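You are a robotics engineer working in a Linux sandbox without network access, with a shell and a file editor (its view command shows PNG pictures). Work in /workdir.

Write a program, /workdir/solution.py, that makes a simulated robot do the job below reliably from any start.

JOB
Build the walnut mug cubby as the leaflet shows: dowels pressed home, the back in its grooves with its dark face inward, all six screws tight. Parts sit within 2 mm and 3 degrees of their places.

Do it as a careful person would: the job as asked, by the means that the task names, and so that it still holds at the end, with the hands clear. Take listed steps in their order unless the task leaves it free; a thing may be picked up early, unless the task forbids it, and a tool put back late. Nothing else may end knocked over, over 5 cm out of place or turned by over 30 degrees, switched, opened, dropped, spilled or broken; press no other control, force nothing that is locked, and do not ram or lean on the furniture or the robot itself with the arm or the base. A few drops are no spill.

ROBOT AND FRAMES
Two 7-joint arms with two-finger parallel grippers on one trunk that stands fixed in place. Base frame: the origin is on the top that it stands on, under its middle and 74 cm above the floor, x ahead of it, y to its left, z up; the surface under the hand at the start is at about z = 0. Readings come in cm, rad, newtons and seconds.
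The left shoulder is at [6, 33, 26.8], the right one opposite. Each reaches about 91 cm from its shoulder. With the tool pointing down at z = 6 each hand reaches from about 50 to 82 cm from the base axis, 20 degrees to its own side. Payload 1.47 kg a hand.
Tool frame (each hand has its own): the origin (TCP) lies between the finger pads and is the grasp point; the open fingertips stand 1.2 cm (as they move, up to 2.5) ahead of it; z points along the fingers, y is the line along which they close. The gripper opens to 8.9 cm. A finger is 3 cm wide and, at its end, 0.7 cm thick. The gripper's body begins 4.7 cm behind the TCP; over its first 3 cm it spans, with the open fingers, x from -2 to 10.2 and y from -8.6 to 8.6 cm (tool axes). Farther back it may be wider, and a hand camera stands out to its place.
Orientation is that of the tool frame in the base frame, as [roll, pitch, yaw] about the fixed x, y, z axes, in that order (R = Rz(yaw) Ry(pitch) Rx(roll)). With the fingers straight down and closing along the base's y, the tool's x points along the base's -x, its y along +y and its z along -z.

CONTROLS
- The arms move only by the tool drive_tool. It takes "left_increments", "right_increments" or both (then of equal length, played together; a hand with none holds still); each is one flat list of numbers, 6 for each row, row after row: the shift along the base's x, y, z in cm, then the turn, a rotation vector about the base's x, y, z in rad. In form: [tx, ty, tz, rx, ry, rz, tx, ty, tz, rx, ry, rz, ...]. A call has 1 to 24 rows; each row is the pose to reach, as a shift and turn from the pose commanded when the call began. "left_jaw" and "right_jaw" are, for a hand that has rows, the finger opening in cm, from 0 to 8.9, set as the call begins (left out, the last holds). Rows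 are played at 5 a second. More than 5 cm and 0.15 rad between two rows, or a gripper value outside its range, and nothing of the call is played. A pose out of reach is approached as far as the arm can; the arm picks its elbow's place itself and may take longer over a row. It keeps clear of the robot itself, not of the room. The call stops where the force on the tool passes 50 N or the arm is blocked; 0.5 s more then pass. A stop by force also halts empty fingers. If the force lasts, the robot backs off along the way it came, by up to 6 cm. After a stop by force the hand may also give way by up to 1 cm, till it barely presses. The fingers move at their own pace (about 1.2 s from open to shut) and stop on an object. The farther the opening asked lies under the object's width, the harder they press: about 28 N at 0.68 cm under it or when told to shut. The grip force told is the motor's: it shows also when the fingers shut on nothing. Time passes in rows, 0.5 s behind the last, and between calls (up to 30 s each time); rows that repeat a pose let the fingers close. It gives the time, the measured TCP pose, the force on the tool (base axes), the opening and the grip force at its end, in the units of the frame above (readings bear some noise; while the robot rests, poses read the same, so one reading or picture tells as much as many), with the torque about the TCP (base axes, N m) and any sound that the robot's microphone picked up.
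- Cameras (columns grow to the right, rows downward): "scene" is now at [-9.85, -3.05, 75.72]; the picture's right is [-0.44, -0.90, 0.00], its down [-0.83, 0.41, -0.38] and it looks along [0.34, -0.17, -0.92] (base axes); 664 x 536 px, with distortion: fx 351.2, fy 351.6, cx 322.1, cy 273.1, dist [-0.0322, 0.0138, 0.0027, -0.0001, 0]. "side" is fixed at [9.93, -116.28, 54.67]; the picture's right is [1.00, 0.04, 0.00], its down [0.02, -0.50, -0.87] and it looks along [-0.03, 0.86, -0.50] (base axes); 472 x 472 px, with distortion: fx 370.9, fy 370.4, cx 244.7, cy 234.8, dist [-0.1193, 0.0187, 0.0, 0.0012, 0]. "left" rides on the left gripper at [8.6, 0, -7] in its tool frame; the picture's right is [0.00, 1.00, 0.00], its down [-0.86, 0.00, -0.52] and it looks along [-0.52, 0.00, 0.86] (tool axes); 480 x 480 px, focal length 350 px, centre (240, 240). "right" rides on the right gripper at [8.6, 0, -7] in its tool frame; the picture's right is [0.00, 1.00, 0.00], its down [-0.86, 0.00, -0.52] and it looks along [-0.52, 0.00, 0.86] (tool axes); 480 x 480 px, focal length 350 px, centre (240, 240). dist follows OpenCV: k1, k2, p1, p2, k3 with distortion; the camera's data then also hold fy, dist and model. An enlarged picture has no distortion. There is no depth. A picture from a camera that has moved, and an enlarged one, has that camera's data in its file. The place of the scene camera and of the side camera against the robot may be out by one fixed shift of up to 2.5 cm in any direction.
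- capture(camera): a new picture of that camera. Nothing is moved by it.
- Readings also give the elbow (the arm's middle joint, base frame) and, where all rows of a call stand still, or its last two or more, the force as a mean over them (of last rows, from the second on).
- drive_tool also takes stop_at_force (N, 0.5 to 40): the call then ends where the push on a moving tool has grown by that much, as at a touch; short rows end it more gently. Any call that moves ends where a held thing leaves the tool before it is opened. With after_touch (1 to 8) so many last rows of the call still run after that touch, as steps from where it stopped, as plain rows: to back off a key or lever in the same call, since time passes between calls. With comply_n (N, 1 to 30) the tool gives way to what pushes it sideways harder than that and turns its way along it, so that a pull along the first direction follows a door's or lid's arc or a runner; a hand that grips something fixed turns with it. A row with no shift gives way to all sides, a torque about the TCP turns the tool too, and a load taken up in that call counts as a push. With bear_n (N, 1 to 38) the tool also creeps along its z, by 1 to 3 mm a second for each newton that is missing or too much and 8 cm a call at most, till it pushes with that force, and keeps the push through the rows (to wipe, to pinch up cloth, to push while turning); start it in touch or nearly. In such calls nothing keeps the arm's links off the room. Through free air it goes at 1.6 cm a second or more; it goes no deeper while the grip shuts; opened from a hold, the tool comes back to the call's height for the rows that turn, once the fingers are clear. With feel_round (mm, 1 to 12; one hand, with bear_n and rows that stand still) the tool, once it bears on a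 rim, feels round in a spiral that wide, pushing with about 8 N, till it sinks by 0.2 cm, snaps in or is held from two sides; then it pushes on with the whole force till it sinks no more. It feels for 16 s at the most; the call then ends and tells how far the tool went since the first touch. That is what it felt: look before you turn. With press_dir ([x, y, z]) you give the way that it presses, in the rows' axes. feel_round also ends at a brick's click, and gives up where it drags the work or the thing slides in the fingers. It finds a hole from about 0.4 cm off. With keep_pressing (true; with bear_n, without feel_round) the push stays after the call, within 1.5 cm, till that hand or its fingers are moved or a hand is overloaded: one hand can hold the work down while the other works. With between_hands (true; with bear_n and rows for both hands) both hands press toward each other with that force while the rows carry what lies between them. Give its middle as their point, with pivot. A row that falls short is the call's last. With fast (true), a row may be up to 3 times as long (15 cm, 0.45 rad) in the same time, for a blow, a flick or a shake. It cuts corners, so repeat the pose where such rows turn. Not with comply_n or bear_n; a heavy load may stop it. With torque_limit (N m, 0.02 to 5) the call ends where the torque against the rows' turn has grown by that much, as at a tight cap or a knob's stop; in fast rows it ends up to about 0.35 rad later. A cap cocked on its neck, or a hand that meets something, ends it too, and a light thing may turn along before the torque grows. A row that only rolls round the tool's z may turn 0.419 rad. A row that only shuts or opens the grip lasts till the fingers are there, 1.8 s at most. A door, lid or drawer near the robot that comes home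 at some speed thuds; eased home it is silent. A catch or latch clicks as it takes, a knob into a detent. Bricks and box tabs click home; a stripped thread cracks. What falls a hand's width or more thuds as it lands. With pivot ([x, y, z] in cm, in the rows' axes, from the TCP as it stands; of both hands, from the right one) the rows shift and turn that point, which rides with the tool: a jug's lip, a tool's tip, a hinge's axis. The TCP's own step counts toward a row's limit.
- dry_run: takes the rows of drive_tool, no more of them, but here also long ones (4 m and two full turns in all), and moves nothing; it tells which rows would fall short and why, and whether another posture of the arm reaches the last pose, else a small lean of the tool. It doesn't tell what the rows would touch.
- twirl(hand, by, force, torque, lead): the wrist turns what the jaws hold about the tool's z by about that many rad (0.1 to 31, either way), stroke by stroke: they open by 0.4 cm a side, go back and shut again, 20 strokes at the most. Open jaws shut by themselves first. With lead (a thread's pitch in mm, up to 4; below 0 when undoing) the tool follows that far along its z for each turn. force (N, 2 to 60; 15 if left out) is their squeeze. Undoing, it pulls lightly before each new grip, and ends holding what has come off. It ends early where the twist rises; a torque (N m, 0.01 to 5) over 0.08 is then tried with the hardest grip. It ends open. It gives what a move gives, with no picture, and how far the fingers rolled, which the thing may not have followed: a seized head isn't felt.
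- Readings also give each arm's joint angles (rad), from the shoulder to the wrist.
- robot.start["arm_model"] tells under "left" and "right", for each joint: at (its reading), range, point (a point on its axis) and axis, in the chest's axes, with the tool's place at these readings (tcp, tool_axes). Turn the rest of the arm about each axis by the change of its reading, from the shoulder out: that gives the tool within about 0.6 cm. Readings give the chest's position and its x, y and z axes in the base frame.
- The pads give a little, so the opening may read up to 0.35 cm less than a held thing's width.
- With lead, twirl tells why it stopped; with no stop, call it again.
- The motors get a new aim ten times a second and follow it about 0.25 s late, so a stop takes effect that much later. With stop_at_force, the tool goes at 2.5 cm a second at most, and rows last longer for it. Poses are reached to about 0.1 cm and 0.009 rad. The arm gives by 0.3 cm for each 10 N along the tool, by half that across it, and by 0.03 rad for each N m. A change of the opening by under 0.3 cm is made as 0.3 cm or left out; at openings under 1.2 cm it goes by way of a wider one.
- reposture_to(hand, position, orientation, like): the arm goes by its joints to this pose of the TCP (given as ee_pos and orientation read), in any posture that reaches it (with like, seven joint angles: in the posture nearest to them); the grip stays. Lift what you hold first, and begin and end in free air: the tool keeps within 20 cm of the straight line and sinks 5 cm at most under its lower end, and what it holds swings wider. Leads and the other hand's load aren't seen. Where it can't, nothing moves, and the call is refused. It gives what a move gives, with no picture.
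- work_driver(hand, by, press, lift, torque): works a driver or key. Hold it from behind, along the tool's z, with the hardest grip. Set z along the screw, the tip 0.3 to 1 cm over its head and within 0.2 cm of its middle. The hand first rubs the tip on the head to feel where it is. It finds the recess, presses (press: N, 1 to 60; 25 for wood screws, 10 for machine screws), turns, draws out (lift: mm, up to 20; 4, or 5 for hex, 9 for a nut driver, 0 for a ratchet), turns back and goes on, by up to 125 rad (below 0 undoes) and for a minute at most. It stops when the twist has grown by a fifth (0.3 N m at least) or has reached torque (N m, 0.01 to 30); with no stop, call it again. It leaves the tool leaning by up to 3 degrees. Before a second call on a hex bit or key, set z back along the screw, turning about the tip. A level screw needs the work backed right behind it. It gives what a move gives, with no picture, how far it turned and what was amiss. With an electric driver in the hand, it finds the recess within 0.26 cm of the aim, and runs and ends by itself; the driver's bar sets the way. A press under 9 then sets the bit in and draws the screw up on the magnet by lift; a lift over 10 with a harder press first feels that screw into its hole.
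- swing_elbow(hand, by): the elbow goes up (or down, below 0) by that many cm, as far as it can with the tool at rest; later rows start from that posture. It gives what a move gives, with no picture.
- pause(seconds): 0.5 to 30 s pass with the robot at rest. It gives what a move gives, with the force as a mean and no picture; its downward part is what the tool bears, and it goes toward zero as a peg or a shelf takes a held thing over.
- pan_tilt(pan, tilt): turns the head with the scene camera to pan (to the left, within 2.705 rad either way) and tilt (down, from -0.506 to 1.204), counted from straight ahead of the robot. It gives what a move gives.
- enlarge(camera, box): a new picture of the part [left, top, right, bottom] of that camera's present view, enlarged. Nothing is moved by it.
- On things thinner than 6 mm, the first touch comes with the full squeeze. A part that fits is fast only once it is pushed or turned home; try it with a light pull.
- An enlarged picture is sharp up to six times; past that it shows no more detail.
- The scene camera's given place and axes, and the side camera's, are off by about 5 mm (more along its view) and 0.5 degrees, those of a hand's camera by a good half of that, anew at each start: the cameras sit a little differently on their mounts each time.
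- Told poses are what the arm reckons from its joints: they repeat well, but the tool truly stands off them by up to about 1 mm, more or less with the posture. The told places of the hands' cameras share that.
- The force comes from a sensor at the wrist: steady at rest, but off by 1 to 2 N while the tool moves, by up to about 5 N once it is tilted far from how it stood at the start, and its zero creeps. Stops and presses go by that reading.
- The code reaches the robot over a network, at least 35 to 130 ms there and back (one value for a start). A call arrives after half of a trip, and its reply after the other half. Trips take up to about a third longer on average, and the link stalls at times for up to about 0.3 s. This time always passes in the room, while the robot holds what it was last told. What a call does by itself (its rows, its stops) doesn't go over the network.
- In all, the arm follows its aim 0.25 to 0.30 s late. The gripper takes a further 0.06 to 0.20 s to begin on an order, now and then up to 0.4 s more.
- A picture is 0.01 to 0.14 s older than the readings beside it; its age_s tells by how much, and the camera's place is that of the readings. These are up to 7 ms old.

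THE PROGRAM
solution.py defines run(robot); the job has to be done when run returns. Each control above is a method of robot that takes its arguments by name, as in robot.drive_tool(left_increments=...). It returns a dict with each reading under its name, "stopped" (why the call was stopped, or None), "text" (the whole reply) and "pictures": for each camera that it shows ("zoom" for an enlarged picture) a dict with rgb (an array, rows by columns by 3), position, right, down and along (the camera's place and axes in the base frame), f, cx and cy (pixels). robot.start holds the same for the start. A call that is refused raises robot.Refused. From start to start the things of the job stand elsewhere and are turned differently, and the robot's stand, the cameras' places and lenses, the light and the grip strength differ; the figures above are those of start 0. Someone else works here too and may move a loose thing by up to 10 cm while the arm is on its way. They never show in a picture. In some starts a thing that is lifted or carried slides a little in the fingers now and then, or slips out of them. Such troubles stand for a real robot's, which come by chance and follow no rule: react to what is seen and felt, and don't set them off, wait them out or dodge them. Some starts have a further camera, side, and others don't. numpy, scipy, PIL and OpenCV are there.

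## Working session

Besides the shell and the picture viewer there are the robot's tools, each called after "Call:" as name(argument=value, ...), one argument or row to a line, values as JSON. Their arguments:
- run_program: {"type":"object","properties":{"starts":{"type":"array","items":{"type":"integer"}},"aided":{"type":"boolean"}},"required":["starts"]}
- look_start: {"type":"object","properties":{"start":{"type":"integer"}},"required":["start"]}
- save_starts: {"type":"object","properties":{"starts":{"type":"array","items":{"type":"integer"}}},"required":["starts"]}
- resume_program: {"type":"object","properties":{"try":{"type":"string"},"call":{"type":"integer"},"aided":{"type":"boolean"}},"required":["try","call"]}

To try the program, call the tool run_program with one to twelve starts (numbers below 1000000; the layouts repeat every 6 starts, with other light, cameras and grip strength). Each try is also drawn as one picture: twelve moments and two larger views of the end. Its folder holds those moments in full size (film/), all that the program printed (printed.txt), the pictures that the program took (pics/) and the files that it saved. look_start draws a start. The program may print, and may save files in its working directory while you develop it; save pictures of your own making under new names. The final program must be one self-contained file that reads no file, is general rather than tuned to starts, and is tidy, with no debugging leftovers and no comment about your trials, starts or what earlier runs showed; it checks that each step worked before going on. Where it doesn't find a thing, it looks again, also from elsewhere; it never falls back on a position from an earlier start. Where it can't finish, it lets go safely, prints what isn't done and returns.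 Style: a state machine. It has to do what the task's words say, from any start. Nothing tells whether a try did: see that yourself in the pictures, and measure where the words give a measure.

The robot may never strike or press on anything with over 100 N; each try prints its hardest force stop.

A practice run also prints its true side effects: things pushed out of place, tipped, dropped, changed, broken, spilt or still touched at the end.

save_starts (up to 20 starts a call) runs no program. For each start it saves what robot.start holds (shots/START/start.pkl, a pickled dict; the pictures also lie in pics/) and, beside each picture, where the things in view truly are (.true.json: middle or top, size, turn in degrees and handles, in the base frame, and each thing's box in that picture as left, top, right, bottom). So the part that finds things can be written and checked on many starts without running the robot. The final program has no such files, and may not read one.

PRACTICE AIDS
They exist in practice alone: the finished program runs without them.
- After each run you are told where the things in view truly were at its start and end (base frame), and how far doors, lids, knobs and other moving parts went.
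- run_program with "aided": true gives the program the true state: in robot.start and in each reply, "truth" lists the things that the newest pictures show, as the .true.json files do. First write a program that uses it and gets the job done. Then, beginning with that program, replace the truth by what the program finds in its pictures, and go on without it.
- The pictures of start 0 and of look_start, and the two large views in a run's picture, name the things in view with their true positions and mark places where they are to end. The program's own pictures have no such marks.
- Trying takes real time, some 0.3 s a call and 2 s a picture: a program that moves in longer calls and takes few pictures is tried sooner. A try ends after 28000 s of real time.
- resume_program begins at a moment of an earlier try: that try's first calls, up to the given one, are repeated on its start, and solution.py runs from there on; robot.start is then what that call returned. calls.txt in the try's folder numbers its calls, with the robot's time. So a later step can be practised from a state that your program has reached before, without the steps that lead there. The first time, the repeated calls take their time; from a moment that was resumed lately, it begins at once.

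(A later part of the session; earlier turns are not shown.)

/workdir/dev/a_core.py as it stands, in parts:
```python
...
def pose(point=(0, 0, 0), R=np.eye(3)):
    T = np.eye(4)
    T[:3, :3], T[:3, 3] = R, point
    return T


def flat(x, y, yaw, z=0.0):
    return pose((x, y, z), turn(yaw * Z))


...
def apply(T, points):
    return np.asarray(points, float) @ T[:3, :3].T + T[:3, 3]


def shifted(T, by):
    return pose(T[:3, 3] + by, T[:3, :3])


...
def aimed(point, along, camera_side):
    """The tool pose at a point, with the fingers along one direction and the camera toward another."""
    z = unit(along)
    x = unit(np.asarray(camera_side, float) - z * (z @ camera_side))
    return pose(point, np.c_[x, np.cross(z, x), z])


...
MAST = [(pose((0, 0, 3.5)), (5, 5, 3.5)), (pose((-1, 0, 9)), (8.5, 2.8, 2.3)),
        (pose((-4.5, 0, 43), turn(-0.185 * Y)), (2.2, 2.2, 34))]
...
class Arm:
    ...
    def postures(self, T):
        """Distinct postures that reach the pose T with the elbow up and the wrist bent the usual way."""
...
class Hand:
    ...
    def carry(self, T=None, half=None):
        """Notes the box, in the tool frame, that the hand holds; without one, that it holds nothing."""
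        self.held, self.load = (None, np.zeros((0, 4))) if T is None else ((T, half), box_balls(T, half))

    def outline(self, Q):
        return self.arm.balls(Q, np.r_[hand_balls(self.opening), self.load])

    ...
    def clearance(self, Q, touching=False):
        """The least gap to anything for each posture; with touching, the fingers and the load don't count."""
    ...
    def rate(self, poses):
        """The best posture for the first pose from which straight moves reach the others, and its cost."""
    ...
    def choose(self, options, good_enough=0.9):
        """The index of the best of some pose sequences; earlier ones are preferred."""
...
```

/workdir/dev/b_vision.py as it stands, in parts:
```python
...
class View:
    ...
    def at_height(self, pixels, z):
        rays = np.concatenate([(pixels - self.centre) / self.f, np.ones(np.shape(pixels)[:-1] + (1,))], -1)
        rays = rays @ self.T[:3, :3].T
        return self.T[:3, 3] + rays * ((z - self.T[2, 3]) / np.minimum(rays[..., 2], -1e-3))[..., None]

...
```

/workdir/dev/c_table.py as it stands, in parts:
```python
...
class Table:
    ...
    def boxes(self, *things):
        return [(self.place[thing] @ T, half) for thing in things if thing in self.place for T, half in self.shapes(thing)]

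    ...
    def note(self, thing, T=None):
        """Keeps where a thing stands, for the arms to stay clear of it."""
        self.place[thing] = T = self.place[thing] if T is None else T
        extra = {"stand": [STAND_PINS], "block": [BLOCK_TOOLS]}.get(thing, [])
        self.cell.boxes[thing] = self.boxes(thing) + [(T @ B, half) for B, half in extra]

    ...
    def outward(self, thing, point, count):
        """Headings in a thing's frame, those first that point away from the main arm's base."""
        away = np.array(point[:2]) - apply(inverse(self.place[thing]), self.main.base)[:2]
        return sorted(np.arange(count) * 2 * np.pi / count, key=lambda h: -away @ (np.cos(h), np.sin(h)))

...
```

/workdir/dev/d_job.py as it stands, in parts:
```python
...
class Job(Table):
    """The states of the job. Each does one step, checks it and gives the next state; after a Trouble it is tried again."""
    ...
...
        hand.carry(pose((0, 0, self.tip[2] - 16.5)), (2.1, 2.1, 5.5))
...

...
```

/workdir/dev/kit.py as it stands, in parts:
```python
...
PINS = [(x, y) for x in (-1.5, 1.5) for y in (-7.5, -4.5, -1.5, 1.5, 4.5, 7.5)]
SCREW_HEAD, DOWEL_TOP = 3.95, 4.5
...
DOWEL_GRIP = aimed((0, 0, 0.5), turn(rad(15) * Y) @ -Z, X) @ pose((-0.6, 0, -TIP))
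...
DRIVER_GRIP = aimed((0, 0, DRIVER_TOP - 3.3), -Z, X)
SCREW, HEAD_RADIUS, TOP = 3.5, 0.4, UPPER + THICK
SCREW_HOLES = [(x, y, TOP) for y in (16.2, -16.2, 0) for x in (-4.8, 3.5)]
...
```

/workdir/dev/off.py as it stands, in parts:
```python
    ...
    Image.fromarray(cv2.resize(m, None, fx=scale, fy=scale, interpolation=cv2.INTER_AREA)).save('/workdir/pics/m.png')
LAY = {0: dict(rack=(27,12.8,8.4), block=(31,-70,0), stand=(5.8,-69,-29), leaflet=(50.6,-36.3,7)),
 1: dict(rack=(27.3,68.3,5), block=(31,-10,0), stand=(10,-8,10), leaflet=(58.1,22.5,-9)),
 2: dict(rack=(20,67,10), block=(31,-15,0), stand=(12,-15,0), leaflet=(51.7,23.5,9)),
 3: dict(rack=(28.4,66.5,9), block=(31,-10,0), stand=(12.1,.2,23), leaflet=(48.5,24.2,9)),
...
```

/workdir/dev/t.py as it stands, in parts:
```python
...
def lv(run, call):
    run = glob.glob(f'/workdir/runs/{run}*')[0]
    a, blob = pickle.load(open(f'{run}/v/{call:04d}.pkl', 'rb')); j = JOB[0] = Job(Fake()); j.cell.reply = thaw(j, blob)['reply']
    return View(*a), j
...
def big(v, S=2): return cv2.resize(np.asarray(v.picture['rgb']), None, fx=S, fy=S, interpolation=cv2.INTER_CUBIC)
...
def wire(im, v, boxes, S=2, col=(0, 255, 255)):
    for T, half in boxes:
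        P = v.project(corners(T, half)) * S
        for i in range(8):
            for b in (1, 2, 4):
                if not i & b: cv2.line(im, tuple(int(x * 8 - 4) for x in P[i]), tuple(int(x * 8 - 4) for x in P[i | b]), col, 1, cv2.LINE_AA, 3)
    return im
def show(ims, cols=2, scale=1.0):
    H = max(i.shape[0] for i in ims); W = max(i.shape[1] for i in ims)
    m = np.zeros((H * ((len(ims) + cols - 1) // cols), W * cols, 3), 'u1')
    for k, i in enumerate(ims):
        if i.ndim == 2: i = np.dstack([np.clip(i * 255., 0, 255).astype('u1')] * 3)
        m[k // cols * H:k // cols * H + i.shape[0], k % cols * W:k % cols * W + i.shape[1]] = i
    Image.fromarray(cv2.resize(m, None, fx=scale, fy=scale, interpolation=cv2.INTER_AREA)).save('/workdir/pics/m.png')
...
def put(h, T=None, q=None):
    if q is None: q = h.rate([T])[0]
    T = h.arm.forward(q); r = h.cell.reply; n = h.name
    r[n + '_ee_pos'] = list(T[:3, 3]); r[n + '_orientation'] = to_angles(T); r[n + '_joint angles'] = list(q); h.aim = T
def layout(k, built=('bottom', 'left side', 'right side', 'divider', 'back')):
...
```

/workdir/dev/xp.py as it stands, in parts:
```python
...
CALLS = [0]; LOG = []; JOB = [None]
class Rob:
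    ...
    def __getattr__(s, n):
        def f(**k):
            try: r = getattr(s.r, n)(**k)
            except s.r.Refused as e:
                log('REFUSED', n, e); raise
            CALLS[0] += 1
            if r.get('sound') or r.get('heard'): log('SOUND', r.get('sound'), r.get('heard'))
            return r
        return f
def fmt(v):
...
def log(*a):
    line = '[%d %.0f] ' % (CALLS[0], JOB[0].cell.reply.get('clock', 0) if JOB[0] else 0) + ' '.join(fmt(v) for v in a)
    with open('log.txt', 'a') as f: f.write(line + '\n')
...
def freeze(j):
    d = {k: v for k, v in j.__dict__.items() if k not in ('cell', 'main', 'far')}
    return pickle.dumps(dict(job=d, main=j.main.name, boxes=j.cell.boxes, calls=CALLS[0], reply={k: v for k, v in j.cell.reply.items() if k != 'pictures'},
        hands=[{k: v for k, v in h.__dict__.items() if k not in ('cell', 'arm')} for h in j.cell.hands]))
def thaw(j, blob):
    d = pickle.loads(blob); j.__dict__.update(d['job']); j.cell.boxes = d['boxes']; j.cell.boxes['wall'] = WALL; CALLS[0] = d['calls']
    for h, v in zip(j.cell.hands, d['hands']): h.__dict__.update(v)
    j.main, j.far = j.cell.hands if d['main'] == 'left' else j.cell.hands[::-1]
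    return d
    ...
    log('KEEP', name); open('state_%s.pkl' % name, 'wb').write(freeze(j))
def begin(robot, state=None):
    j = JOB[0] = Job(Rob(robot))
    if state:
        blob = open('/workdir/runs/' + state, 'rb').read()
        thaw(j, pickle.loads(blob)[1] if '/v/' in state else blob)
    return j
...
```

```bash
        return pose((x, y * side, 42), np.c_[across, np.cross(along, across), along])

    def hand_over(self, giver, meetings, grip):
        """The giver holds the board at one of the meetings, and the other hand takes it there by this grip."""
        taker, back = giver.other, pose((0, 0, -8))
        if giver.held:
            holds = [T @ inverse(giver.held[0]) for T in meetings]
            hold = holds[giver.choose([[T, T @ back] for T in holds])]
            giver.travel(hold, hold @ back)
            board, half = giver.T @ giver.held[0], giver.held[1]
            taker.jaw(4.5)
            taker.travel(shifted(board @ grip @ back, 7 * Z), board @ grip @ back, board @ grip)
            views = [taker.look()]
            self.measure_held(giver, views)
            taker.line(giver.T @ giver.held[0] @ grip @ back)
            self.measure_held(giver, views + [taker.look()])
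            board = giver.T @ giver.held[0]
            taker.line(board @ grip @ pose((0, 0, -5)))
            taker.touch(board @ grip, 6)
            log("took", apply(inverse(board @ grip), taker.T[:3, 3]), taker.force)
            if np.linalg.norm((taker.T - board @ grip)[:3, 3]) > 0.8 or not taker.grasp(THICK):
                taker.jaw(4.5)
                taker.line(board @ grip @ back)
                raise Trouble(f"the {taker.name} hand doesn't get the {self.part}")
            taker.carry(inverse(taker.T) @ board, half)
            giver.release(4.5)
        giver.line(giver.aim @ back)

    # the sides and the divider

    def pass_foot(self):
        self.hand_over(self.main, [self.meeting(43, 0, 75), self.meeting(43, -8, 60)], FOOT_GRIP)
        return self.pass_head

    def pass_head(self):
        self.hand_over(self.far, [self.meeting(43, 0, 90), self.meeting(43, -8, 90)], HEAD_GRIP)
        return self.set_upright

    def set_upright(self):
        """Sets a side or the divider on its dowels, and lets go only once it is stuck on them."""
        hand, part, seat = self.main, self.part, pose(PLACE[self.part])
        self.park(self.far)
        aside = shifted(seat, (2.2, 4.0 * (np.sign(seat[1, 3]) or hand.side), 0))
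        _, view = self.approach("cubby", [aside @ inverse(hand.held[0])], 4.0)
        self.measure_held(hand, [view, hand.look(apply(hand.T @ hand.held[0], np.array(HALF[part]) * (1, 0, -1)), 4)])
        on_dowels = self.place["cubby"] @ shifted(seat, (DOWEL_HOME - THICK) * Z) @ inverse(hand.held[0])

        def sink(x, y):
            T = shifted(on_dowels, self.place["cubby"][:3, :2] @ (x, y))
            hand.line(shifted(T, 1.2 * Z))
            hand.line(shifted(T, 0.5 * Z))
            hand.touch(shifted(T, -1.9 * Z), 9, 0.12)
            depth = T[2, 3] - hand.T[2, 3]
            log("sink", x, y, depth)
            return depth

        beside_holes = sink(1.0, 0)
        for offset in ((0, 0), (0.13, 0), (-0.13, 0), (0, 0.12), (0, -0.12), (0.26, 0), (-0.26, 0)):
            if abs(beside_holes) > 0.6:
                break
            hand.rise(0.8)
            if sink(*offset) > beside_holes + 0.18:
                hand.touch(shifted(hand.aim, -1.6 * Z), 18, 0.15)
                log("second touch", on_dowels[:3, 3] - hand.T[:3, 3])
                hand.release(4)
                self.add_part(part)
                return self.press_upright
        hand.rise(4)
        raise Trouble(f"the {part} doesn't go onto its dowels")

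    def press_upright(self):
        hand, middle = self.main, (0, PLACE[self.part][1], UPPER)
        hand.rise(max(UPPER + TIP + 3 - hand.T[2, 3], 0))
        if self.again:
            self.approach("cubby", [inverse(self.place["cubby"]) @ self.upright_at(middle)], 8)
        T = self.place["cubby"]
        if not self.press_home(apply(T, middle), self.upright_at(middle)[:3, :3], 36, 0.6 * T[:3, 0]):
            raise Trouble(f"the {self.part} isn't home")
        self.find("cubby")
        return self.next_step()

    # the back

    def measure_back(self, reach=0.8):
        """How deep the back's left and right corner lie in their grooves."""
        _, y, z = HALF["back"]
        back = self.measure_over(self.main, (0.5, 0.03, 1, 0.003, 0.08, 0.003), reach)
        return UPPER - apply(back, [(0, y, -z), (0, -y, -z)])[:, 2]

    def back_at(self, lead, x, y, z, tilt):
        """The tool's pose with the back's leading corner this far from its groove's mouth, and the other one higher."""
        corner = pose((PLACE["back"][0] + x, lead * (HALF["back"][1] + y), UPPER + z), turn(-lead * tilt * X))
        middle = corner @ pose((0, -lead * HALF["back"][1], HALF["back"][2]))
        return self.place["cubby"] @ middle @ inverse(self.main.held[0])

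    def start_back(self):
        """Works the back's lower corners into the grooves, one after the other."""
        hand = self.main
        if self.again:
            hand.rise(max(self.back_at(1, 0, 0, 4, 0)[2, 3] - hand.T[2, 3], 0), 0.5)
            self.park(self.far)
            self.find("cubby")
        hand.travel(self.back_at(1, 0, 0, 4, 0), self.back_at(1, 0, 0, -14, 0))
        self.watch(self.far, (6.5, 0, 22), [((-14, -8, 44), -X), ((-12, -8, 40), -X)])
        sway = 0.33 * self.place["cubby"][:3, 0]
        for k, x in enumerate((0, 0, 0, 0.1, -0.1, 0.1, -0.1, 0, 0.2, -0.2)):
            lead = (1, -1)[k // 2 % 2]
            self.measure_back(3.0)
            hand.line(self.back_at(lead, x, -0.25, 1.0, 0.03))
            self.measure_back()
            hand.line(self.back_at(lead, x, -0.25, 0.3, 0.03))
            hand.wiggle(self.back_at(lead, x, -0.25, -0.6, 0.035), sway)
            if self.measure_back()[(1 - lead) // 2] > 0.3:
                hand.follow([self.back_at(lead, x, 0.25, -0.6, 0.03)], 0.15)
                for z, tilt in ((-0.75, 0.024), (-0.85, 0.016), (-1.0, 0.009)):
                    hand.wiggle(self.back_at(lead, x, 0.25, z, tilt), sway)
                if self.measure_back(1.5).min() > 0.25:
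                    return self.lower_back
            hand.rise(2.5, 0.5)
        raise Trouble("the back doesn't find its grooves")

    def lower_back(self):
        """Leads the back down its grooves as far as the fingers clear the divider, and lets it slide home."""
        hand = self.main
        self.park(self.far)
        low = self.back_at(1, 0, 0, -14, 0)
        low = shifted(low, (UPPER + TIP + 0.2 - low[2, 3]) * Z)
        for goal in (self.back_at(1, 0, 0, -3, 0), self.back_at(1, 0, 0, -8, 0), low):
            if goal[2, 3] < hand.T[2, 3]:
                hand.touch(goal, 12)
                log("lowering", hand.T[2, 3] - goal[2, 3], hand.force)
        if hand.T[2, 3] > low[2, 3] + 3:
            return self.start_back
        hand.release(1.2)
        self.add_part("back")
        return self.seat_back

    def seat_back(self):
        """Presses the back's upper edge down on both sides of the divider."""
        hand, (x, _, z) = self.main, np.add(PLACE["back"], (0, 0, HALF["back"][2]))
        hand.rise(max(z + TIP + 7 - hand.T[2, 3], 0))
        if self.again:
            self.find("cubby")
        if max(self.height_at((x, y, z), 16 if self.again else 8, 4.5) for y in (8, -8)) > 0.1:
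            raise Trouble("the back isn't home")
        return self.next_step()

    # the top

    def pass_top(self):
        side = self.main.side
        grip = aimed((-7.1, -9.3 * side, 0), (np.cos(rad(55)), side * np.sin(rad(55)), 0), -X)
        self.hand_over(self.main, [flat(38, 0, rad(55) * side, 44), flat(36, 8 * side, rad(60) * side, 44)], grip)
        return self.turn_top

    def turn_top(self):
        self.park(self.main)
        for posture in WRIST_TURN:
            self.far.take_posture(posture)
        return self.lay_top

    def top_at(self, x, y, z):
        return self.place["cubby"] @ pose(np.add(PLACE["top"], (x, y, z))) @ inverse(self.far.held[0])

    def measure_top(self):
        """How far the held top is off its place; the cubby is taken as known, as the top hides it."""
        return difference(pose(PLACE["top"]), self.measure_over(self.far, TOP_SPREAD, 0.5, (1e-4,) * 3))

    def way_out(self, T):
        """The far hand's way from the top's front edge into free air."""
        return [shifted(T @ pose((0, 0, -6.5)), by) for by in ((0, 0, 0), (0, 0, 7), (3, -5 * self.main.side, 11))]

    def lay_top(self):
        """Lays the top on the back's edge and slides it on until its groove drops over that."""
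        hand, side = self.far, self.main.side
        if self.again:
            hand.rise(max(self.top_at(0, 0, 4)[2, 3] - hand.T[2, 3], 0), 0.5)
            hand.take_posture(WRIST_TURN[-1])
            self.find("cubby")
            self.park(self.main)
        home = self.top_at(0, 0, 0)
        hand.travel(self.top_at(-2.5, -3 * side, 4), self.top_at(0, 0, 2), home, *self.way_out(home))
        self.watch(self.main, (0, -1, UPPER), [((4, 2, 55), X), ((4, 4, 55), Y)])
        self.measure_over(hand, TOP_SPREAD, 3.0)
        for z in (2.0, 1.0):
            hand.line(self.top_at(-0.45, 0, z))
            self.measure_top()
        axes = self.place["cubby"][:3, :3]
        hand.touch(self.top_at(-0.45, 0, 0.05), 9, 0.15)
        off = self.measure_top()
        for goal, twist in ((0.2, 0), (-0.35, 0), (0.3, 0.004), (-0.4, -0.004), (0.45, 0), (-0.5, 0.008), (0.5, -0.008), (-0.5, 0)):
            T = turned(hand.aim, (twist - off[5]) * Z, apply(self.place["cubby"], PLACE["top"]))
            hand.touch(shifted(T, axes @ (goal - off[0], -off[1], 0)), 11, 0.1)
            off = self.measure_top()
            if off[2] < 0.3 and abs(off[4]) < 0.011:
                break
        else:
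            raise Trouble("the top's groove doesn't go over the back")
        for _ in range(4):
            if abs(off[1]) < 0.05:
                break
            hand.drive([shifted(hand.aim, axes @ (0, -off[1], 0))] * 3)
            off = self.measure_top()
        hand.release(3.2)
        self.add_part("top")
        return self.leave_top

    def leave_top(self):
        hand = self.far
        if not self.again:
            for T, pace in zip(self.way_out(hand.aim), (0.8, 3, 3)):
                hand.line(T, pace)
        self.park(hand)
        return self.true_top

    def push_flush(self, point, direction):
        """Pushes the top with the side of the shut fingers until these also meet the upright under it."""
        hand, T = self.main, self.place["cubby"]
        direction = T[:3, :3] @ direction
        options = [aimed(apply(T, point) - 1.55 * direction, -Z, s * direction) for s in (-1, 1)]
        ways = [[shifted(flush, 6 * Z - 2 * direction), shifted(flush, -2 * direction), shifted(flush, 0.5 * direction)]
                for flush in options]
        above, beside, beyond = ways[hand.choose(ways)]
        hand.jaw(0)
        hand.travel(above, beside, beyond)
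        if not hand.touch(beside, 5):
            hand.touch(beyond, 5, 0.1)
        hand.line(beside, 1.0)
        hand.line(above)

    def true_top(self):
        """Checks that the top lies flush and down on the uprights, and nudges it where it doesn't."""
        self.main.jaw(WIDE_OPEN)
        if self.again:
            self.find("cubby")
        x, y, yaw = self.measure_laid_top()
        pushes = [((7.5 * np.sign(off), end, TOP), -np.sign(off) * X)
                  for end in (16.2, -16.2) for off in [x - yaw * end] if abs(off) > 0.2]
        pushes += [((0, 17 * np.sign(y), TOP), -np.sign(y) * Y)] * bool(abs(y) > 0.12)
        for point, direction in pushes:
            self.push_flush(point, direction)
        if pushes or self.height_at((4.5, 0, TOP), 12) > 0.12:
            return self.true_top
        return self.next_step()

    # the screws

    def fetch_driver(self):
        hand = self.main
        self.find("block")
        hand.jaw(6.5)
        self.find_driver()
        grip = self.place["driver"] @ DRIVER_GRIP
        hand.travel(shifted(grip, 8 * Z), grip, shifted(grip, 21 * Z))
        if (hand.touch(grip, 6) and hand.T[2, 3] > grip[2, 3] + 0.5) or not hand.grasp(4.2):
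            hand.jaw(6.5)
            hand.rise(8)
            raise Trouble("the fingers don't get the driver")
        self.holster = inverse(self.place["block"]) @ hand.T
        self.tip = np.array([0, 0, hand.T[2, 3] - DRIVER_TIP])
        self.bar = bar_end(hand.look(apply(hand.T, self.tip), 3))
        del self.place["driver"], self.cell.boxes["driver"]
        self.carry_driver(False)
        return self.gauge_bit

    def carry_driver(self, screw_on):
        hand, self.screw_on = self.main, screw_on
        hand.carry(pose((0, 0, self.tip[2] - 16.5)), (2.1, 2.1, 5.5))
        bit = ((9, 2.5), (6, 1), (4, 1), (2, 1), (0.5 - SCREW * screw_on, 0.5))
        hand.load = np.r_[hand.load, [(*self.tip[:2], self.tip[2] - back, radius) for back, radius in bit]]

    def look_at_bit(self, *points):
        """An enlarged view of the bit; it tells how far the driver has slid in the fingers since the last one."""
        hand = self.main
        view = hand.look([apply(hand.T, self.tip), *points], 3)
        slide = (bar_end(view) - self.bar)[1] / BAR_SHIFT
        log("driver slide", slide, (bar_end(view) - self.bar)[0] * 25)
        if abs(slide) < 0.15:
            return view, 0.0
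        self.tip, self.bar = self.tip + slide * Z, bar_end(view)
        self.carry_driver(self.screw_on)
        return view, slide

    def gauge_bit(self):
        """Draws the driver out and finds its bit's point, of which only the distance along the tool is known."""
        hand = self.main
        hand.rise(max(12.1 + 1.5 * self.again - apply(hand.T, self.tip)[2], 0.5), 1.0)
        view, _ = self.look_at_bit()
        eye = apply(inverse(view.tool), view.T[:3, 3])
        ray = view.tool[:3, :3].T @ bit_point(view, np.linalg.norm(self.tip - eye))
        self.tip = eye + ray * (self.tip[2] - eye[2]) / ray[2]
        log("tip", self.tip, self.bar * 25)
        self.carry_driver(False)
        hand.rise(9)
        return self.next_step()

    def bit_over(self, thing, point, count, above):
        """Takes the bit over a point of a thing; gives the tool's pose with the bit on that point, and a view of both."""
        options = [flat(*point[:2], heading, point[2]) @ aimed((0, 0, 0), -Z, X) @ pose(-self.tip)
                   for heading in self.outward(thing, point, count)]
        T, _ = self.approach(thing, options, above)
        view, slide = self.look_at_bit(apply(self.place[thing], point))
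        return shifted(T, slide * Z), view

    def work_driver(self, **options):
        """Gives the height of the bit at the end."""
        hand = self.main
        reply = self.cell.call("work_driver", hand=hand.name, **options)
        hand.aim = hand.T
        log("worked", reply["stopped"], "bit at", apply(hand.T, self.tip))
        return apply(hand.T, self.tip)[2]

    def fetch_screw(self):
        """Draws a screw out of the stand on the bit's magnet."""
        hand, pin = self.main, self.screws[0]
        self.screws.append(self.screws.pop(0))
        if self.tip[2] > DRIVER_GRIP[2, 3] - DRIVER_TIP + 1.5:
            return self.return_driver
        T, view = self.bit_over("stand", (*pin, SCREW_HEAD), 4, 3.5)
        off = screw_head(view, apply(self.place["stand"], (*pin, SCREW_HEAD)))
        if off is None:
            raise Trouble("the screw isn't seen in the stand")
        T = shifted(T, off)
        hand.line(shifted(T, 0.55 * Z))
        height = self.work_driver(by=1.0, press=6, lift=20)
        hand.line(shifted(T, 7 * Z), 1.0)
        view, _ = self.look_at_bit()
        if not screw_hangs(view, self.tip):
            return self.return_driver if self.again else self.fetch_screw
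        log("picked", height - PICKED_UP)
        self.screws.remove(pin)
        self.carry_driver(True)
        return self.drive_screw

    def drive_screw(self):
        hand, hole = self.main, self.hole
        T, view = self.bit_over("cubby", np.add(hole, (0, 0, SCREW - 0.25)), 8, 4)
        if not screw_hangs(view, self.tip):
            self.carry_driver(False)
            return self.fetch_screw if self.screws else self.give_up
        hand.line(shifted(T, 0.5 * Z))
        self.spot = self.work_driver(by=60.0, press=25, lift=15) - TOP
        hand.line(shifted(T, 2 * Z), 1.0)
        return self.check_screw

    def check_screw(self):
        """A screw is tight when the driver came to a stand with it and its head lies flush in the top."""
        hand, head = self.main, apply(self.place["cubby"], self.hole)
        view, _ = self.look_at_bit(head)
        if screw_hangs(view, self.tip):
            return self.drive_screw
        self.carry_driver(False)
        if self.spot < 0.25 and screw_head(view, head) is not None:
            self.filled.append(self.hole)
            return self.next_step()
        T, _ = self.bit_over("cubby", np.add(self.hole, (0, 0, max(self.spot + 0.2, 0))), 8, 4)
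        hand.line(shifted(T, 0.55 * Z))
        self.spot = self.work_driver(by=60.0, press=32, lift=4) - TOP
        hand.line(shifted(T, 5 * Z), 1.0)
        return self.check_screw

    def return_driver(self):
        """Stands the driver in its hole in the block."""
        hand = self.main
        self.screw_on = False
        above, _ = self.approach("block", [shifted(self.holster, 20 * Z)], 3)
        self.look_at_bit()
        home = shifted(above, (DRIVER_TIP - apply(above, self.tip)[2]) * Z)
        hand.line(shifted(home, 7.5 * Z))
        hand.touch(shifted(home, -0.4 * Z), 6, 0.4)
        log("holstered", hand.T[:3, 3] - home[:3, 3], hand.force)
        if hand.T[2, 3] > home[2, 3] + 0.6:
            hand.line(above)
            raise Trouble("the driver doesn't go into its hole")
        hand.release(6.5)
        self.note("driver", flat(*home[:2, 3], yaw_of(home)))
        hand.rise(9)
        self.find_driver()
        return self.next_step()

    # the end

    def finish(self):
        for hand in self.cell.hands:
            hand.jaw(WIDE_OPEN)
            self.park(hand)
        print("The cubby is built.")

    def recover(self, state, trouble):
        """Gives the state to go on with after a step did not work out."""
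        print(f"{state.__name__}: {trouble}")
        log("TROUBLE", state.__name__, trouble, self.cell.reply["stopped"])
        if state == self.give_up:
            return None
        return self.give_up if isinstance(trouble, Lost) else state

    def give_up(self):
        print("Not done")


def run(robot):
    job = Job(robot)
    state = job.survey
    while state:
        state = job.enter(state)
        try:
            state = state()
        except (Trouble, robot.Refused) as trouble:
            state = job.recover(state, trouble)
E
sed -i 's/^import cv2$/from collections import Counter\n\nimport cv2/' a_core.py
git -C /workdir status >/dev/null 2>&1 || (cd /workdir/dev && git init -q . 2>/dev/null); git --version
mv c_job.py old/c_job_old.py
cat > mk.sh <<'E'
#!/bin/bash
cd /workdir/dev; cat a_core.py kit.py b_vision.py c_table.py d_job.py model.py xp.py "$@" > /workdir/solution.py
E
cat > t.sh <<'E'
#!/bin/bash
cd /workdir/dev; cat a_core.py kit.py b_vision.py c_table.py d_job.py model.py xp.py off.py "${1:-t2.py}" > t.py; shift; python3 t.py "$@"
E
```

```text
bash: git: command not found
```

```bash
cd /workdir/dev; df -h /workdir | tail -1; du -sh ../runs
python3 - <<'E'
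s=open('xp.py').read()
s=s[:s.index('def begin(')]+'''RESUME = [None]
_init = Job.__init__
def _ini(s, robot):
    JOB[0] = None; _init(s, Rob(robot)); JOB[0] = s
    if RESUME[0]:
        blob = open('/workdir/runs/' + RESUME[0][0], 'rb').read(); thaw(s, blob); s.visits.clear(); s.survey = getattr(s, RESUME[0][1])
Job.__init__ = _ini
_enter = Job.enter
T0 = time.time()
def _en(s, state):
    log('STATE', state.__name__, s.part, s.hole, 'real %d' % (time.time() - T0))
    os.makedirs('s', exist_ok=True); open('s/%04d_%s.pkl' % (CALLS[0], state.__name__), 'wb').write(freeze(s))
    return _enter(s, state)
Job.enter = _en
'''
s=s.replace("if k not in ('cell', 'main', 'far')}","if k not in ('cell', 'main', 'far', 'survey')}")
s=s.replace("""            if r.get('sound') or r.get('heard'): log('SOUND', r.get('sound'), r.get('heard'))
""","""            if r.get('sound') or r.get('heard'): log('SOUND', r.get('sound'), r.get('heard'))
            if r.get('stopped') and 'changed by as' not in r['stopped']: log('STOP', n, r['stopped'][:200], r['left_wrist_force'], r['right_wrist_force'])
""")
open('xp.py','w').write(s)
E
cat > t2.py <<'E'
import time
for k in range(6):
    j=layout(k); h=j.main; j.built.append('top'); j.note('cubby'); put(h, aimed(h.base+(24,8*h.side,48),-Z,X))
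    j.cell.reply[h.name+'_opening']=4.2
    j.tip=np.array([.25,0,18.7]); j.holster=pose((0,-4.2,0))@DRIVER_GRIP; del j.place['driver'], j.cell.boxes['driver']
    j.carry_driver(False); out=[]
    for thing,pts,n,ab in (('stand',[(*p,SCREW_HEAD) for p in PINS[::3]+PINS[-1:]],4,3.5),('cubby',[np.add(p,(0,0,3.25)) for p in SCREW_HOLES],8,4)):
        j.carry_driver(thing=='cubby')
        for p in pts:
            o=[j.place[thing]@flat(*p[:2],a,p[2])@aimed((0,0,0),-Z,X)@pose(-j.tip) for a in j.outward(thing,p,n)]
            try: b=h.choose([[shifted(T,ab*Z),T] for T in o]); out.append((b,round(float(h.rate([shifted(o[b],ab*Z),o[b]])[1]),1)))
            except Trouble: out.append(None)
    j.carry_driver(False); T=j.place['block']@shifted(j.holster,20*Z); out.append(h.rate([shifted(T,3*Z),T])[1])
    print(k,out)
    h.carry(); j.cell.reply[h.name+'_opening']=0; out=[]
    for point,d in [((7.5*s,e,TOP),-s*X) for s in (1,-1) for e in (16.2,-16.2)]+[((0,17*s,TOP),-s*Y) for s in (1,-1)]:
        T=j.place['cubby']; d=T[:3,:3]@d
        ways=[[shifted(f,6*Z-2*d),shifted(f,-2*d),shifted(f,.5*d)] for f in [aimed(apply(T,point)-1.55*d,-Z,s*d) for s in (-1,1)]]
        out.append([round(float(h.rate(w)[1]),1) for w in ways])
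    print('   flush',out)
E
./t.sh t2.py
```

```text
/dev/vda        252G  2.1G   80G   3% /
682M	../runs
0 [(0, 0.4), (0, 0.3), (0, 0.4), (0, 0.3), (0, 0.3), (0, 0.2), (0, 0.2), (0, 0.1), (0, 0.0), (0, 0.1), (0, 0.1), np.float64(0.273927767742768)]
   flush [[0.3, 0.4], [0.1, 1.5], [0.4, 0.4], [inf, 0.7], [0.3, 0.5], [0.3, 0.4]]
1 [(1, 0.7), (0, 0.4), (0, 0.5), (0, 0.4), (0, 0.8), (0, 0.1), (0, 0.0), (0, 0.2), (0, 0.2), (0, 0.1), (0, 0.1), np.float64(0.45827619158646177)]
   flush [[0.2, 1.5], [0.3, 0.4], [inf, 0.5], [0.4, 0.4], [0.3, 0.3], [0.3, 0.5]]
2 [None, (1, 0.5), None, (0, 0.4), (0, 0.3), (0, 0.1), (0, 0.0), (0, 0.2), (0, 0.2), (0, 0.1), (0, 0.1), np.float64(0.5240908950963574)]
   flush [[0.2, 1.5], [0.3, 0.4], [inf, 0.5], [0.4, 0.4], [0.3, 0.3], [0.3, 0.5]]
3 [(0, 0.4), (0, 0.8), (0, 0.4), (0, 0.4), (0, 0.4), (0, 0.1), (0, 0.0), (0, 0.2), (0, 0.2), (0, 0.2), (0, 0.1), np.float64(0.45816576101642553)]
   flush [[0.2, 1.5], [0.3, 0.4], [inf, 1.2], [0.4, 0.4], [0.3, 0.3], [0.3, 0.6]]
4 [(1, 0.5), (0, 0.6), (1, 0.5), (0, 0.3), (0, 0.3), (0, 0.1), (0, 0.0), (0, 0.2), (0, 0.2), (0, 0.1), (0, 0.1), np.float64(0.4581747970159312)]
   flush [[0.2, 1.5], [0.3, 0.4], [inf, 0.5], [0.4, 0.4], [0.3, 0.3], [0.3, 0.5]]
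5 [(0, 0.7), (0, 0.3), (0, 0.3), (0, 0.3), (0, 0.3), (0, 0.1), (0, 0.0), (0, 0.2), (0, 0.2), (0, 0.1), (0, 0.1), np.float64(0.458199948846323)]
   flush [[0.1, 1.5], [0.4, 0.4], [inf, 0.6], [0.4, 0.4], [0.3, 0.3], [0.3, 0.5]]
```

```bash
cd /workdir/dev; cat > t2.py <<'E'
import json
for k in range(6):
    things={}
    for f in glob.glob(f'/workdir/shots/{k}/pics/*.true.json')+glob.glob(f'/workdir/shots/{k+6}/pics/*.true.json'):
        d=json.load(open(f)); d=d if isinstance(d,list) else d.get('things',d)
        for t in d: things.setdefault((t['name'],tuple(np.round(t['centre'],0)[:2])),t)
    print(k,[(n,np.round(t['centre'][:2],1).tolist(),t.get('yaw')) for (n,_),t in things.items() if not any(w in n for w in ('side','divider','back','top'))])
E
./t.sh t2.py | cut -c1-1100
```

```text
0 [('cubby bottom', [20.5, -34.8], -89.0), ('wooden dowel', [8.0, -61.6], -119.0), ('wooden dowel', [6.5, -64.2], -119.0), ('wooden dowel', [2.1, -72.1], -119.0), ('wooden dowel', [0.6, -74.7], -119.0), ('wooden dowel', [7.7, -68.3], -119.0), ('wooden dowel', [6.2, -70.9], -119.0), ('cross screwdriver', [31.0, -65.9], -90.0), ('leaflet', [50.6, -36.3], -83.0), ('electric cross screwdriver', [30.9, -74.3], -90.0), ('way bar (green end pushed in: it drives in; red: o', [30.4, -74.3], None), ('wood screw', [10.6, -63.1], -119.0), ('wood screw', [9.2, -65.7], -119.0), ('electric cross screwdriver shaft', [31.0, -74.3], None), ('tool block', [31.0, -70.0], -90.0)]
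1 [('cubby bottom', [22.3, 27.4], -90.0), ('wooden dowel', [9.1, 2.0], -95.0), ('wooden dowel', [8.8, -1.0], -95.0), ('wooden dowel', [8.1, -9.9], -95.0), ('wooden dowel', [7.8, -12.9], -95.0), ('wooden dowel', [11.6, -4.2], -95.0), ('wooden dowel', [11.3, -7.2], -95.0), ('cross screwdriver', [31.0, -5.9], -90.0), ('electric cross screwdriver', [30.9, -14.3], -90.0), ('way bar (green end pushed in: it drives in; red: o', [30.4, -14.3], None), ('tool block', [31.0, -10.0], -90.0), ('leaflet', [58.1, 22.5], -99.0), ('board holder', [27.3, 68.3], -85.0)]
2 [('cubby bottom', [24.1, 23.8], -78.0), ('wooden dowel', [4.7, -10.1], -53.0), ('wooden dowel', [6.5, -12.5], -53.0), ('wood screw', [8.3, -14.9], -53.0), ('wood screw', [10.1, -17.3], -53.0), ('wooden dowel', [11.9, -19.7], -53.0), ('wooden dowel', [13.7, -22.1], -53.0), ('wood screw', [9.0, -10.7], -53.0), ('wooden dowel', [10.7, -13.1], -53.0), ('wooden dowel', [12.5, -15.5], -53.0), ('wood screw', [16.1, -20.3], -53.0), ('cross screwdriver', [31.0, -10.9], -90.0), ('electric cross screwdriver', [30.9, -19.3], -90.0), ('way bar (green end pushed in: it drives in; red: o', [30.4, -19.3], None), ('leaflet', [51.7, 23.5], -81.0)]
3 [('cubby bottom', [21.6, 31.3], -94.0), ('wooden dowel', [12.5, -4.5], -67.0), ('wooden dowel', [13.7, -7.3], -67.0), ('cross screwdriver', [31.0, -5.9], -90.0), ('electric cross screwdriver', [30.9, -14.3], -90.0), ('leaflet', [48.5, 24.2], -81.0), ('way bar (green end pushed in: it drives in; red: o', [30.4, -14.3], None), ('tool block', [31.0, -10.0], -90.0), ('board holder', [28.4, 66.5], -81.0), ('screw stand', [12.1, 0.2], -67.0)]
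4 [('cubby bottom', [23.8, 29.5], -89.0), ('wooden dowel', [11.6, 1.7], -104.0), ('wooden dowel', [10.8, -1.2], -104.0), ('wood screw', [10.1, -4.2], -104.0), ('wood screw', [9.4, -7.1], -104.0), ('wooden dowel', [8.6, -10.0], -104.0), ('wooden dowel', [7.8, -12.9], -104.0), ('wood screw', [14.5, 0.9], -104.0), ('wood screw', [13.8, -2.0], -104.0), ('wooden dowel', [13.0, -4.9], -104.0), ('wooden dowel', [12.2, -7.8], -104.0), ('cross screwdriver', [31.0, -5.9], -90.0), ('electric cross screwdriver', [30.9, -14.3], -90.0), ('way bar (green end pushed in: it drives in; red: o', [30.4, -14.3], None), ('tool block', [31.0, -10.0], -90.0), ('board holder', [22.5, 65.6], -82.0), ('screw stand', [11.2, -6.0], -104.0)]
5 [('cubby bottom', [21.4, 25.7], -96.0), ('wooden dowel', [11.6, -2.9], -82.0), ('wooden dowel', [12.0, -5.9], -82.0), ('wooden dowel', [13.3, -14.8], -82.0), ('wooden dowel', [13.8, -17.8], -82.0), ('wooden dowel', [15.4, -8.4], -82.0), ('wooden dowel', [15.9, -11.4], -82.0), ('cross screwdriver', [31.0, -5.9], -90.0), ('electric cross screwdriver', [30.9, -14.3], -90.0), ('way bar (green end pushed in: it drives in; red: o', [30.4, -14.3], None), ('board holder', [25.6, 68.7], -73.0), ('leaflet', [54.7, 22.4], -106.0), ('tool block', [31.0, -10.0], -90.0), ('screw stand', [14.2, -10.1], -82.0)]
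```

```bash
cd /workdir/dev; sed -i 's/stand=(5.8,-69,-29)/stand=(5.6,-68.9,-29)/; s/stand=(10,-8,10)/stand=(9.95,-5.6,-5)/; s/stand=(12,-15,0)/stand=(10.4,-15.2,37)/' off.py
cat > t2.py <<'E'
for k in range(6):
    j=layout(k); h=j.main; j.built=['bottom']; j.note('cubby')
    def best(o,ab):
        try: b=h.choose([[shifted(T,ab*Z),T] for T in o]); return '%d:%.1f'%(b,h.rate([shifted(o[b],ab*Z),o[b]])[1])
        except Trouble: return 'NONE'
    j.cell.reply[h.name+'_opening']=2.0
    print(k,'dowel',[best([j.place['stand']@flat(*p,a,3)@DOWEL_GRIP for a in j.outward('stand',p,4)],7) for p in PINS])
    j.cell.reply[h.name+'_opening']=4.2
    j.tip=np.array([.25,0,18.7]); del j.place['driver'], j.cell.boxes['driver']; j.carry_driver(False)
    print('  screw',[best([j.place['stand']@flat(*p,a,3.95)@aimed((0,0,0),-Z,X)@pose(-j.tip) for a in j.outward('stand',p,4)],3.5) for p in PINS])
E
./t.sh t2.py
```

```text
0 dowel ['0:0.4', '0:0.4', '0:0.4', '0:0.4', '0:0.4', '0:0.4', '0:0.4', '0:0.4', '0:0.4', '0:0.4', '0:0.4', '0:0.4']
  screw ['0:0.4', '0:0.4', '0:0.3', '0:0.3', '0:0.3', '0:0.3', '0:0.4', '0:0.4', '0:0.4', '0:0.3', '0:0.3', '0:0.3']
1 dowel ['1:0.6', '0:0.4', '0:0.6', 'NONE', 'NONE', 'NONE', '1:0.5', '0:0.4', '0:0.4', '1:0.5', '1:0.5', '1:0.5']
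  screw ['1:0.5', '0:0.3', '0:0.3', '0:1.3', '0:1.4', '0:1.3', '1:0.5', '0:0.3', '0:0.3', '0:0.3', '0:0.3', '0:0.3']
2 dowel ['NONE', '3:1.2', '2:0.7', '2:0.7', '0:0.5', '0:0.5', '0:1.0', '2:0.6', '0:0.7', '0:0.4', '0:0.4', '0:0.5']
  screw ['NONE', '2:1.1', '0:0.6', '0:0.4', '0:0.5', '1:1.3', '2:0.6', '0:0.9', '0:0.4', '0:0.4', '0:0.4', '0:0.5']
3 dowel ['0:0.4', '0:0.4', '0:1.3', '2:1.6', '2:1.6', '2:1.4', '0:0.4', '0:0.4', '0:0.4', '0:0.5', '2:0.6', '2:0.6']
  screw ['0:0.4', '0:0.4', '0:0.4', '0:0.8', '0:1.3', '0:0.8', '0:0.4', '0:0.4', '0:0.4', '0:0.4', '0:0.4', '0:0.4']
4 dowel ['1:0.5', '0:0.4', '0:0.5', '1:1.1', '1:1.1', '1:0.8', '1:0.5', '0:0.4', '0:0.4', '0:0.4', '0:0.7', '0:0.4']
  screw ['1:0.5', '0:0.3', '0:0.3', '0:0.6', '0:0.4', '0:0.3', '1:0.5', '0:0.3', '0:0.3', '0:0.3', '0:0.3', '0:0.3']
5 dowel ['1:1.0', '2:0.5', '0:0.4', '0:0.4', '0:0.4', '1:0.7', '0:0.6', '0:0.4', '0:0.4', '0:0.4', '0:0.4', '0:0.4']
  screw ['0:0.7', '0:0.3', '0:0.3', '0:0.3', '0:0.3', '0:0.3', '0:0.3', '0:0.3', '0:0.3', '0:0.3', '0:0.3', '0:0.3']
```

```bash
cd /workdir/dev; ls ../shots/1/pics ../shots/7/pics; cat > t2.py <<'E'
ims=[]
for r,c in (('052',863),('052',834),('026',309),('026',445)):
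    v,j=lv(r,c); im=big(v,1.4); wire(im,v,MAST,1.4); ims.append(im); print(v.T[:3,3])
show(ims,2,1)
E
./t.sh t2.py
```

```text
../shots/1/pics:
000_left.json
000_left.png
000_left.true.json
000_right.json
000_right.png
000_right.true.json
000_scene.json
000_scene.png
000_scene.true.json
000_side.json
000_side.png
000_side.true.json

../shots/7/pics:
000_left.json
000_left.png
000_left.true.json
000_right.json
000_right.png
000_right.true.json
000_scene.json
000_scene.png
000_scene.true.json
000_side.json
000_side.png
000_side.true.json
[ 15.587 -10.854  32.673]
[ 17.897 -25.623  32.603]
[ 16.79  -18.523  17.662]
[ 23.573 -13.44   17.641]
```

View /workdir/pics/m.png

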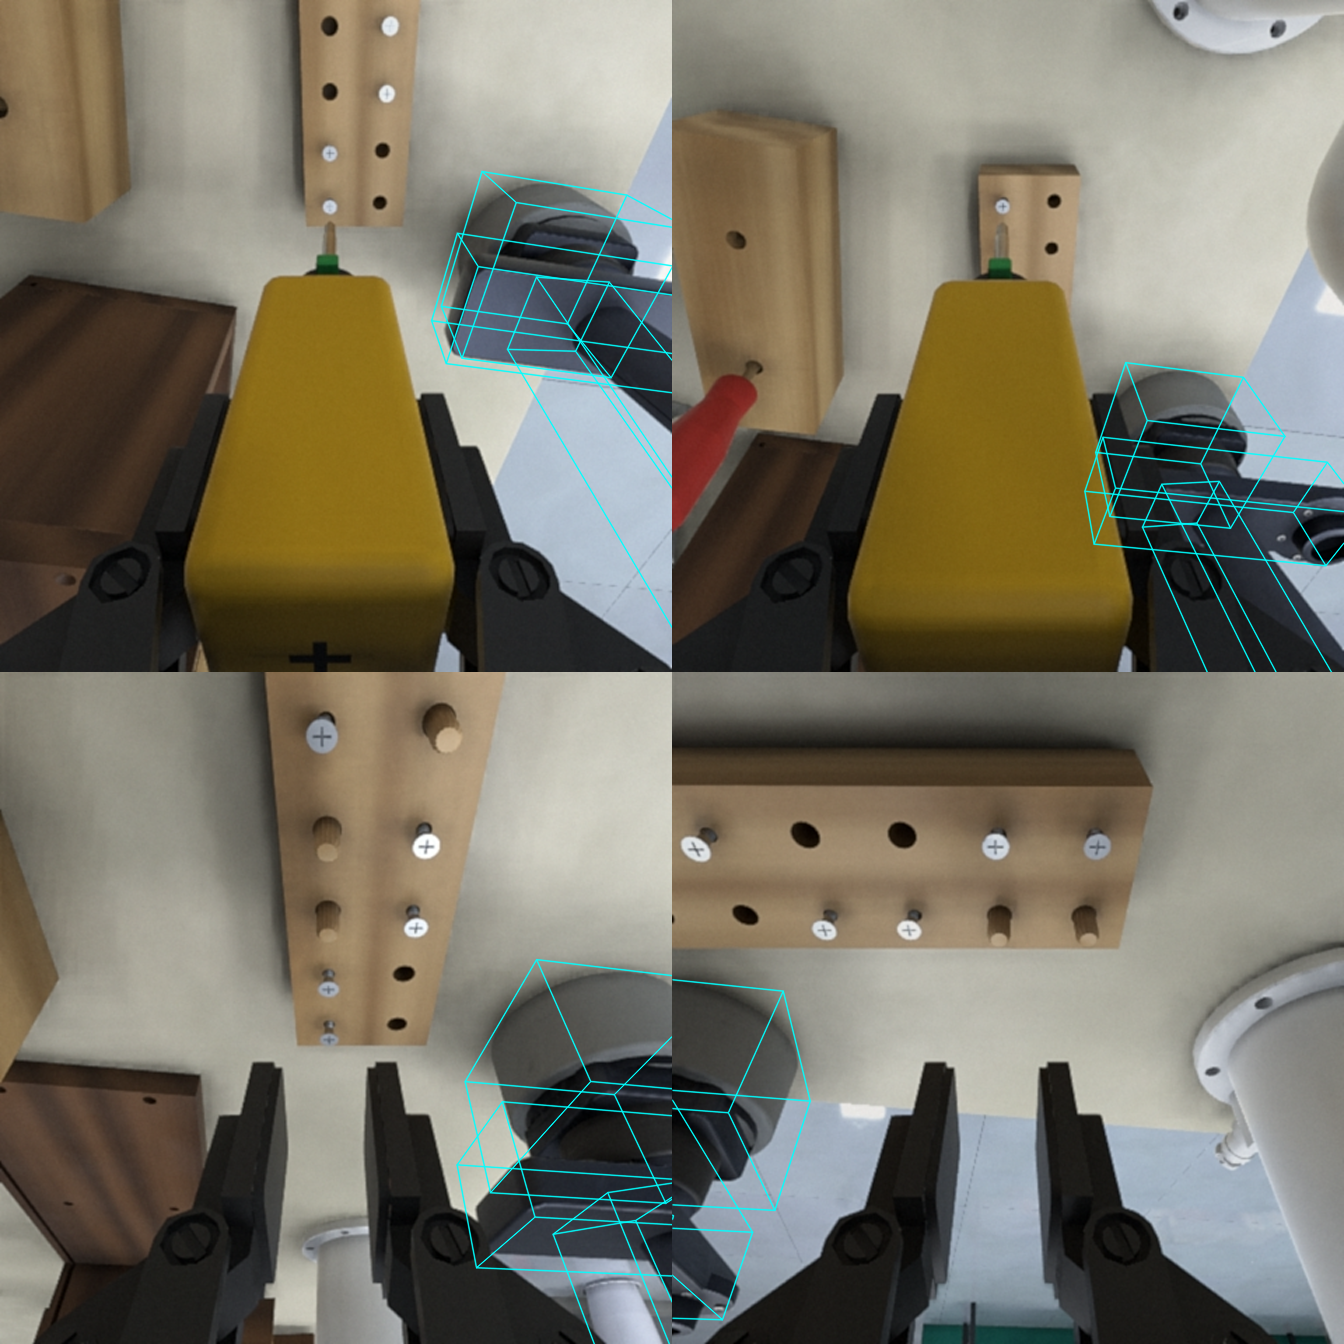

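```bash
cd /workdir/dev; cat > t2.py <<'E'
v,j=lv('052',863)
for z in (10,11,11.3): print(z, v.at_height(np.array([[478,268],[452,352],[600,372]])/1.4,z))
v,j=lv('026',309)
for z in (10,11,11.3): print(z, v.at_height(np.array([[478,1265-672],[520,1228-672]])/1.4,z))
MAST[:]=[(pose((0, 0, 3.5)), (5, 5, 3.5)), (pose((0, 0, 8.5)), (4, 2.8, 1.5)), (pose((-1, 0, 10.6)), (8.3, 2.7, 0.7)), MAST[2]]
for park in ((24,8,48),(20,25,48),(10,36,45),(30,0,48)):
  for k in (2,):
    j=layout(k); h=j.main; f=j.far; j.built=['bottom']; j.note('cubby')
    q=f.arm.postures(aimed(f.base+np.multiply(park,(1,f.side,1)),-Z,X)); put(f,q=q[np.argmin(np.abs(q[:,2])+.1*np.abs(q[:,6]))]); print(park,f.q)
    j.cell.reply[h.name+'_opening']=2.0
    for a in np.arange(4)*np.pi/2:
        T=j.place['stand']@flat(*PINS[0],a,3)@DOWEL_GRIP; H=T@pose((0,0,-7))
        Q=h.arm.postures(H)
        P,r=h.outline(Q); O,ro=f.outline(f.q)
        d=np.linalg.norm(P[:,:,None]-O[0][None,None],axis=-1)-r[:,None]-ro
        b=np.argmax(d.min((1,2)))
        print('  ',round(np.degrees(a)+37),len(Q),h.clearance(Q).max().round(1),np.unravel_index(d[b].argmin(),d[b].shape),h.rate([H,T])[1])
E
./t.sh t2.py
```

```text
10 [[ 7.005 -2.239 10.   ]
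 [ 6.91   2.823 10.   ]
 [-1.783  2.861 10.   ]]
11 [[ 7.383 -2.619 11.   ]
 [ 7.292  2.22  11.   ]
 [-1.017  2.256 11.   ]]
11.3 [[ 7.497 -2.733 11.3  ]
 [ 7.407  2.039 11.3  ]
 [-0.787  2.075 11.3  ]]
10 [[ 5.695  6.705 10.   ]
 [ 5.714  1.634 10.   ]]
11 [[ 7.143  3.413 11.   ]
 [ 7.16  -0.997 11.   ]]
11.3 [[ 7.577  2.425 11.3  ]
 [ 7.594 -1.786 11.3  ]]
(24, 8, 48) [-0.322 -0.594  0.     1.827  0.     1.909 -0.322]
   37 3 1.7 (np.int64(22), np.int64(5)) 1.0390110695610528
   127 3 0.7 (np.int64(26), np.int64(5)) 1.5480859593627128
   217 3 -6.6 (np.int64(21), np.int64(5)) inf
   307 3 -0.8 (np.int64(31), np.int64(5)) inf
(20, 25, 48) [-0.896 -0.394  0.     1.688  0.     1.848 -0.896]
   37 3 1.6 (np.int64(22), np.int64(5)) 1.0767532075780664
   127 3 1.3 (np.int64(22), np.int64(5)) 1.259876617367476
   217 3 -5.5 (np.int64(21), np.int64(5)) inf
   307 3 -2.2 (np.int64(31), np.int64(5)) inf
(10, 36, 45) [-1.3   -0.27   0.     1.677  0.     1.735 -1.3  ]
   37 3 2.5 (np.int64(22), np.int64(5)) 0.6240857478329552
   127 3 2.5 (np.int64(22), np.int64(5)) 0.6673497496538202
   217 3 -6.0 (np.int64(18), np.int64(7)) inf
   307 3 -2.0 (np.int64(31), np.int64(5)) inf
(30, 0, 48) [ 0.    -0.456  0.     1.735  0.     1.862 -0.   ]
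   37 3 2.5 (np.int64(22), np.int64(5)) 0.6240857478329552
   127 3 0.9 (np.int64(26), np.int64(5)) 1.4548418424766045
   217 3 -5.9 (np.int64(21), np.int64(5)) inf
   307 3 0.4 (np.int64(31), np.int64(5)) 1.500829015850809
```

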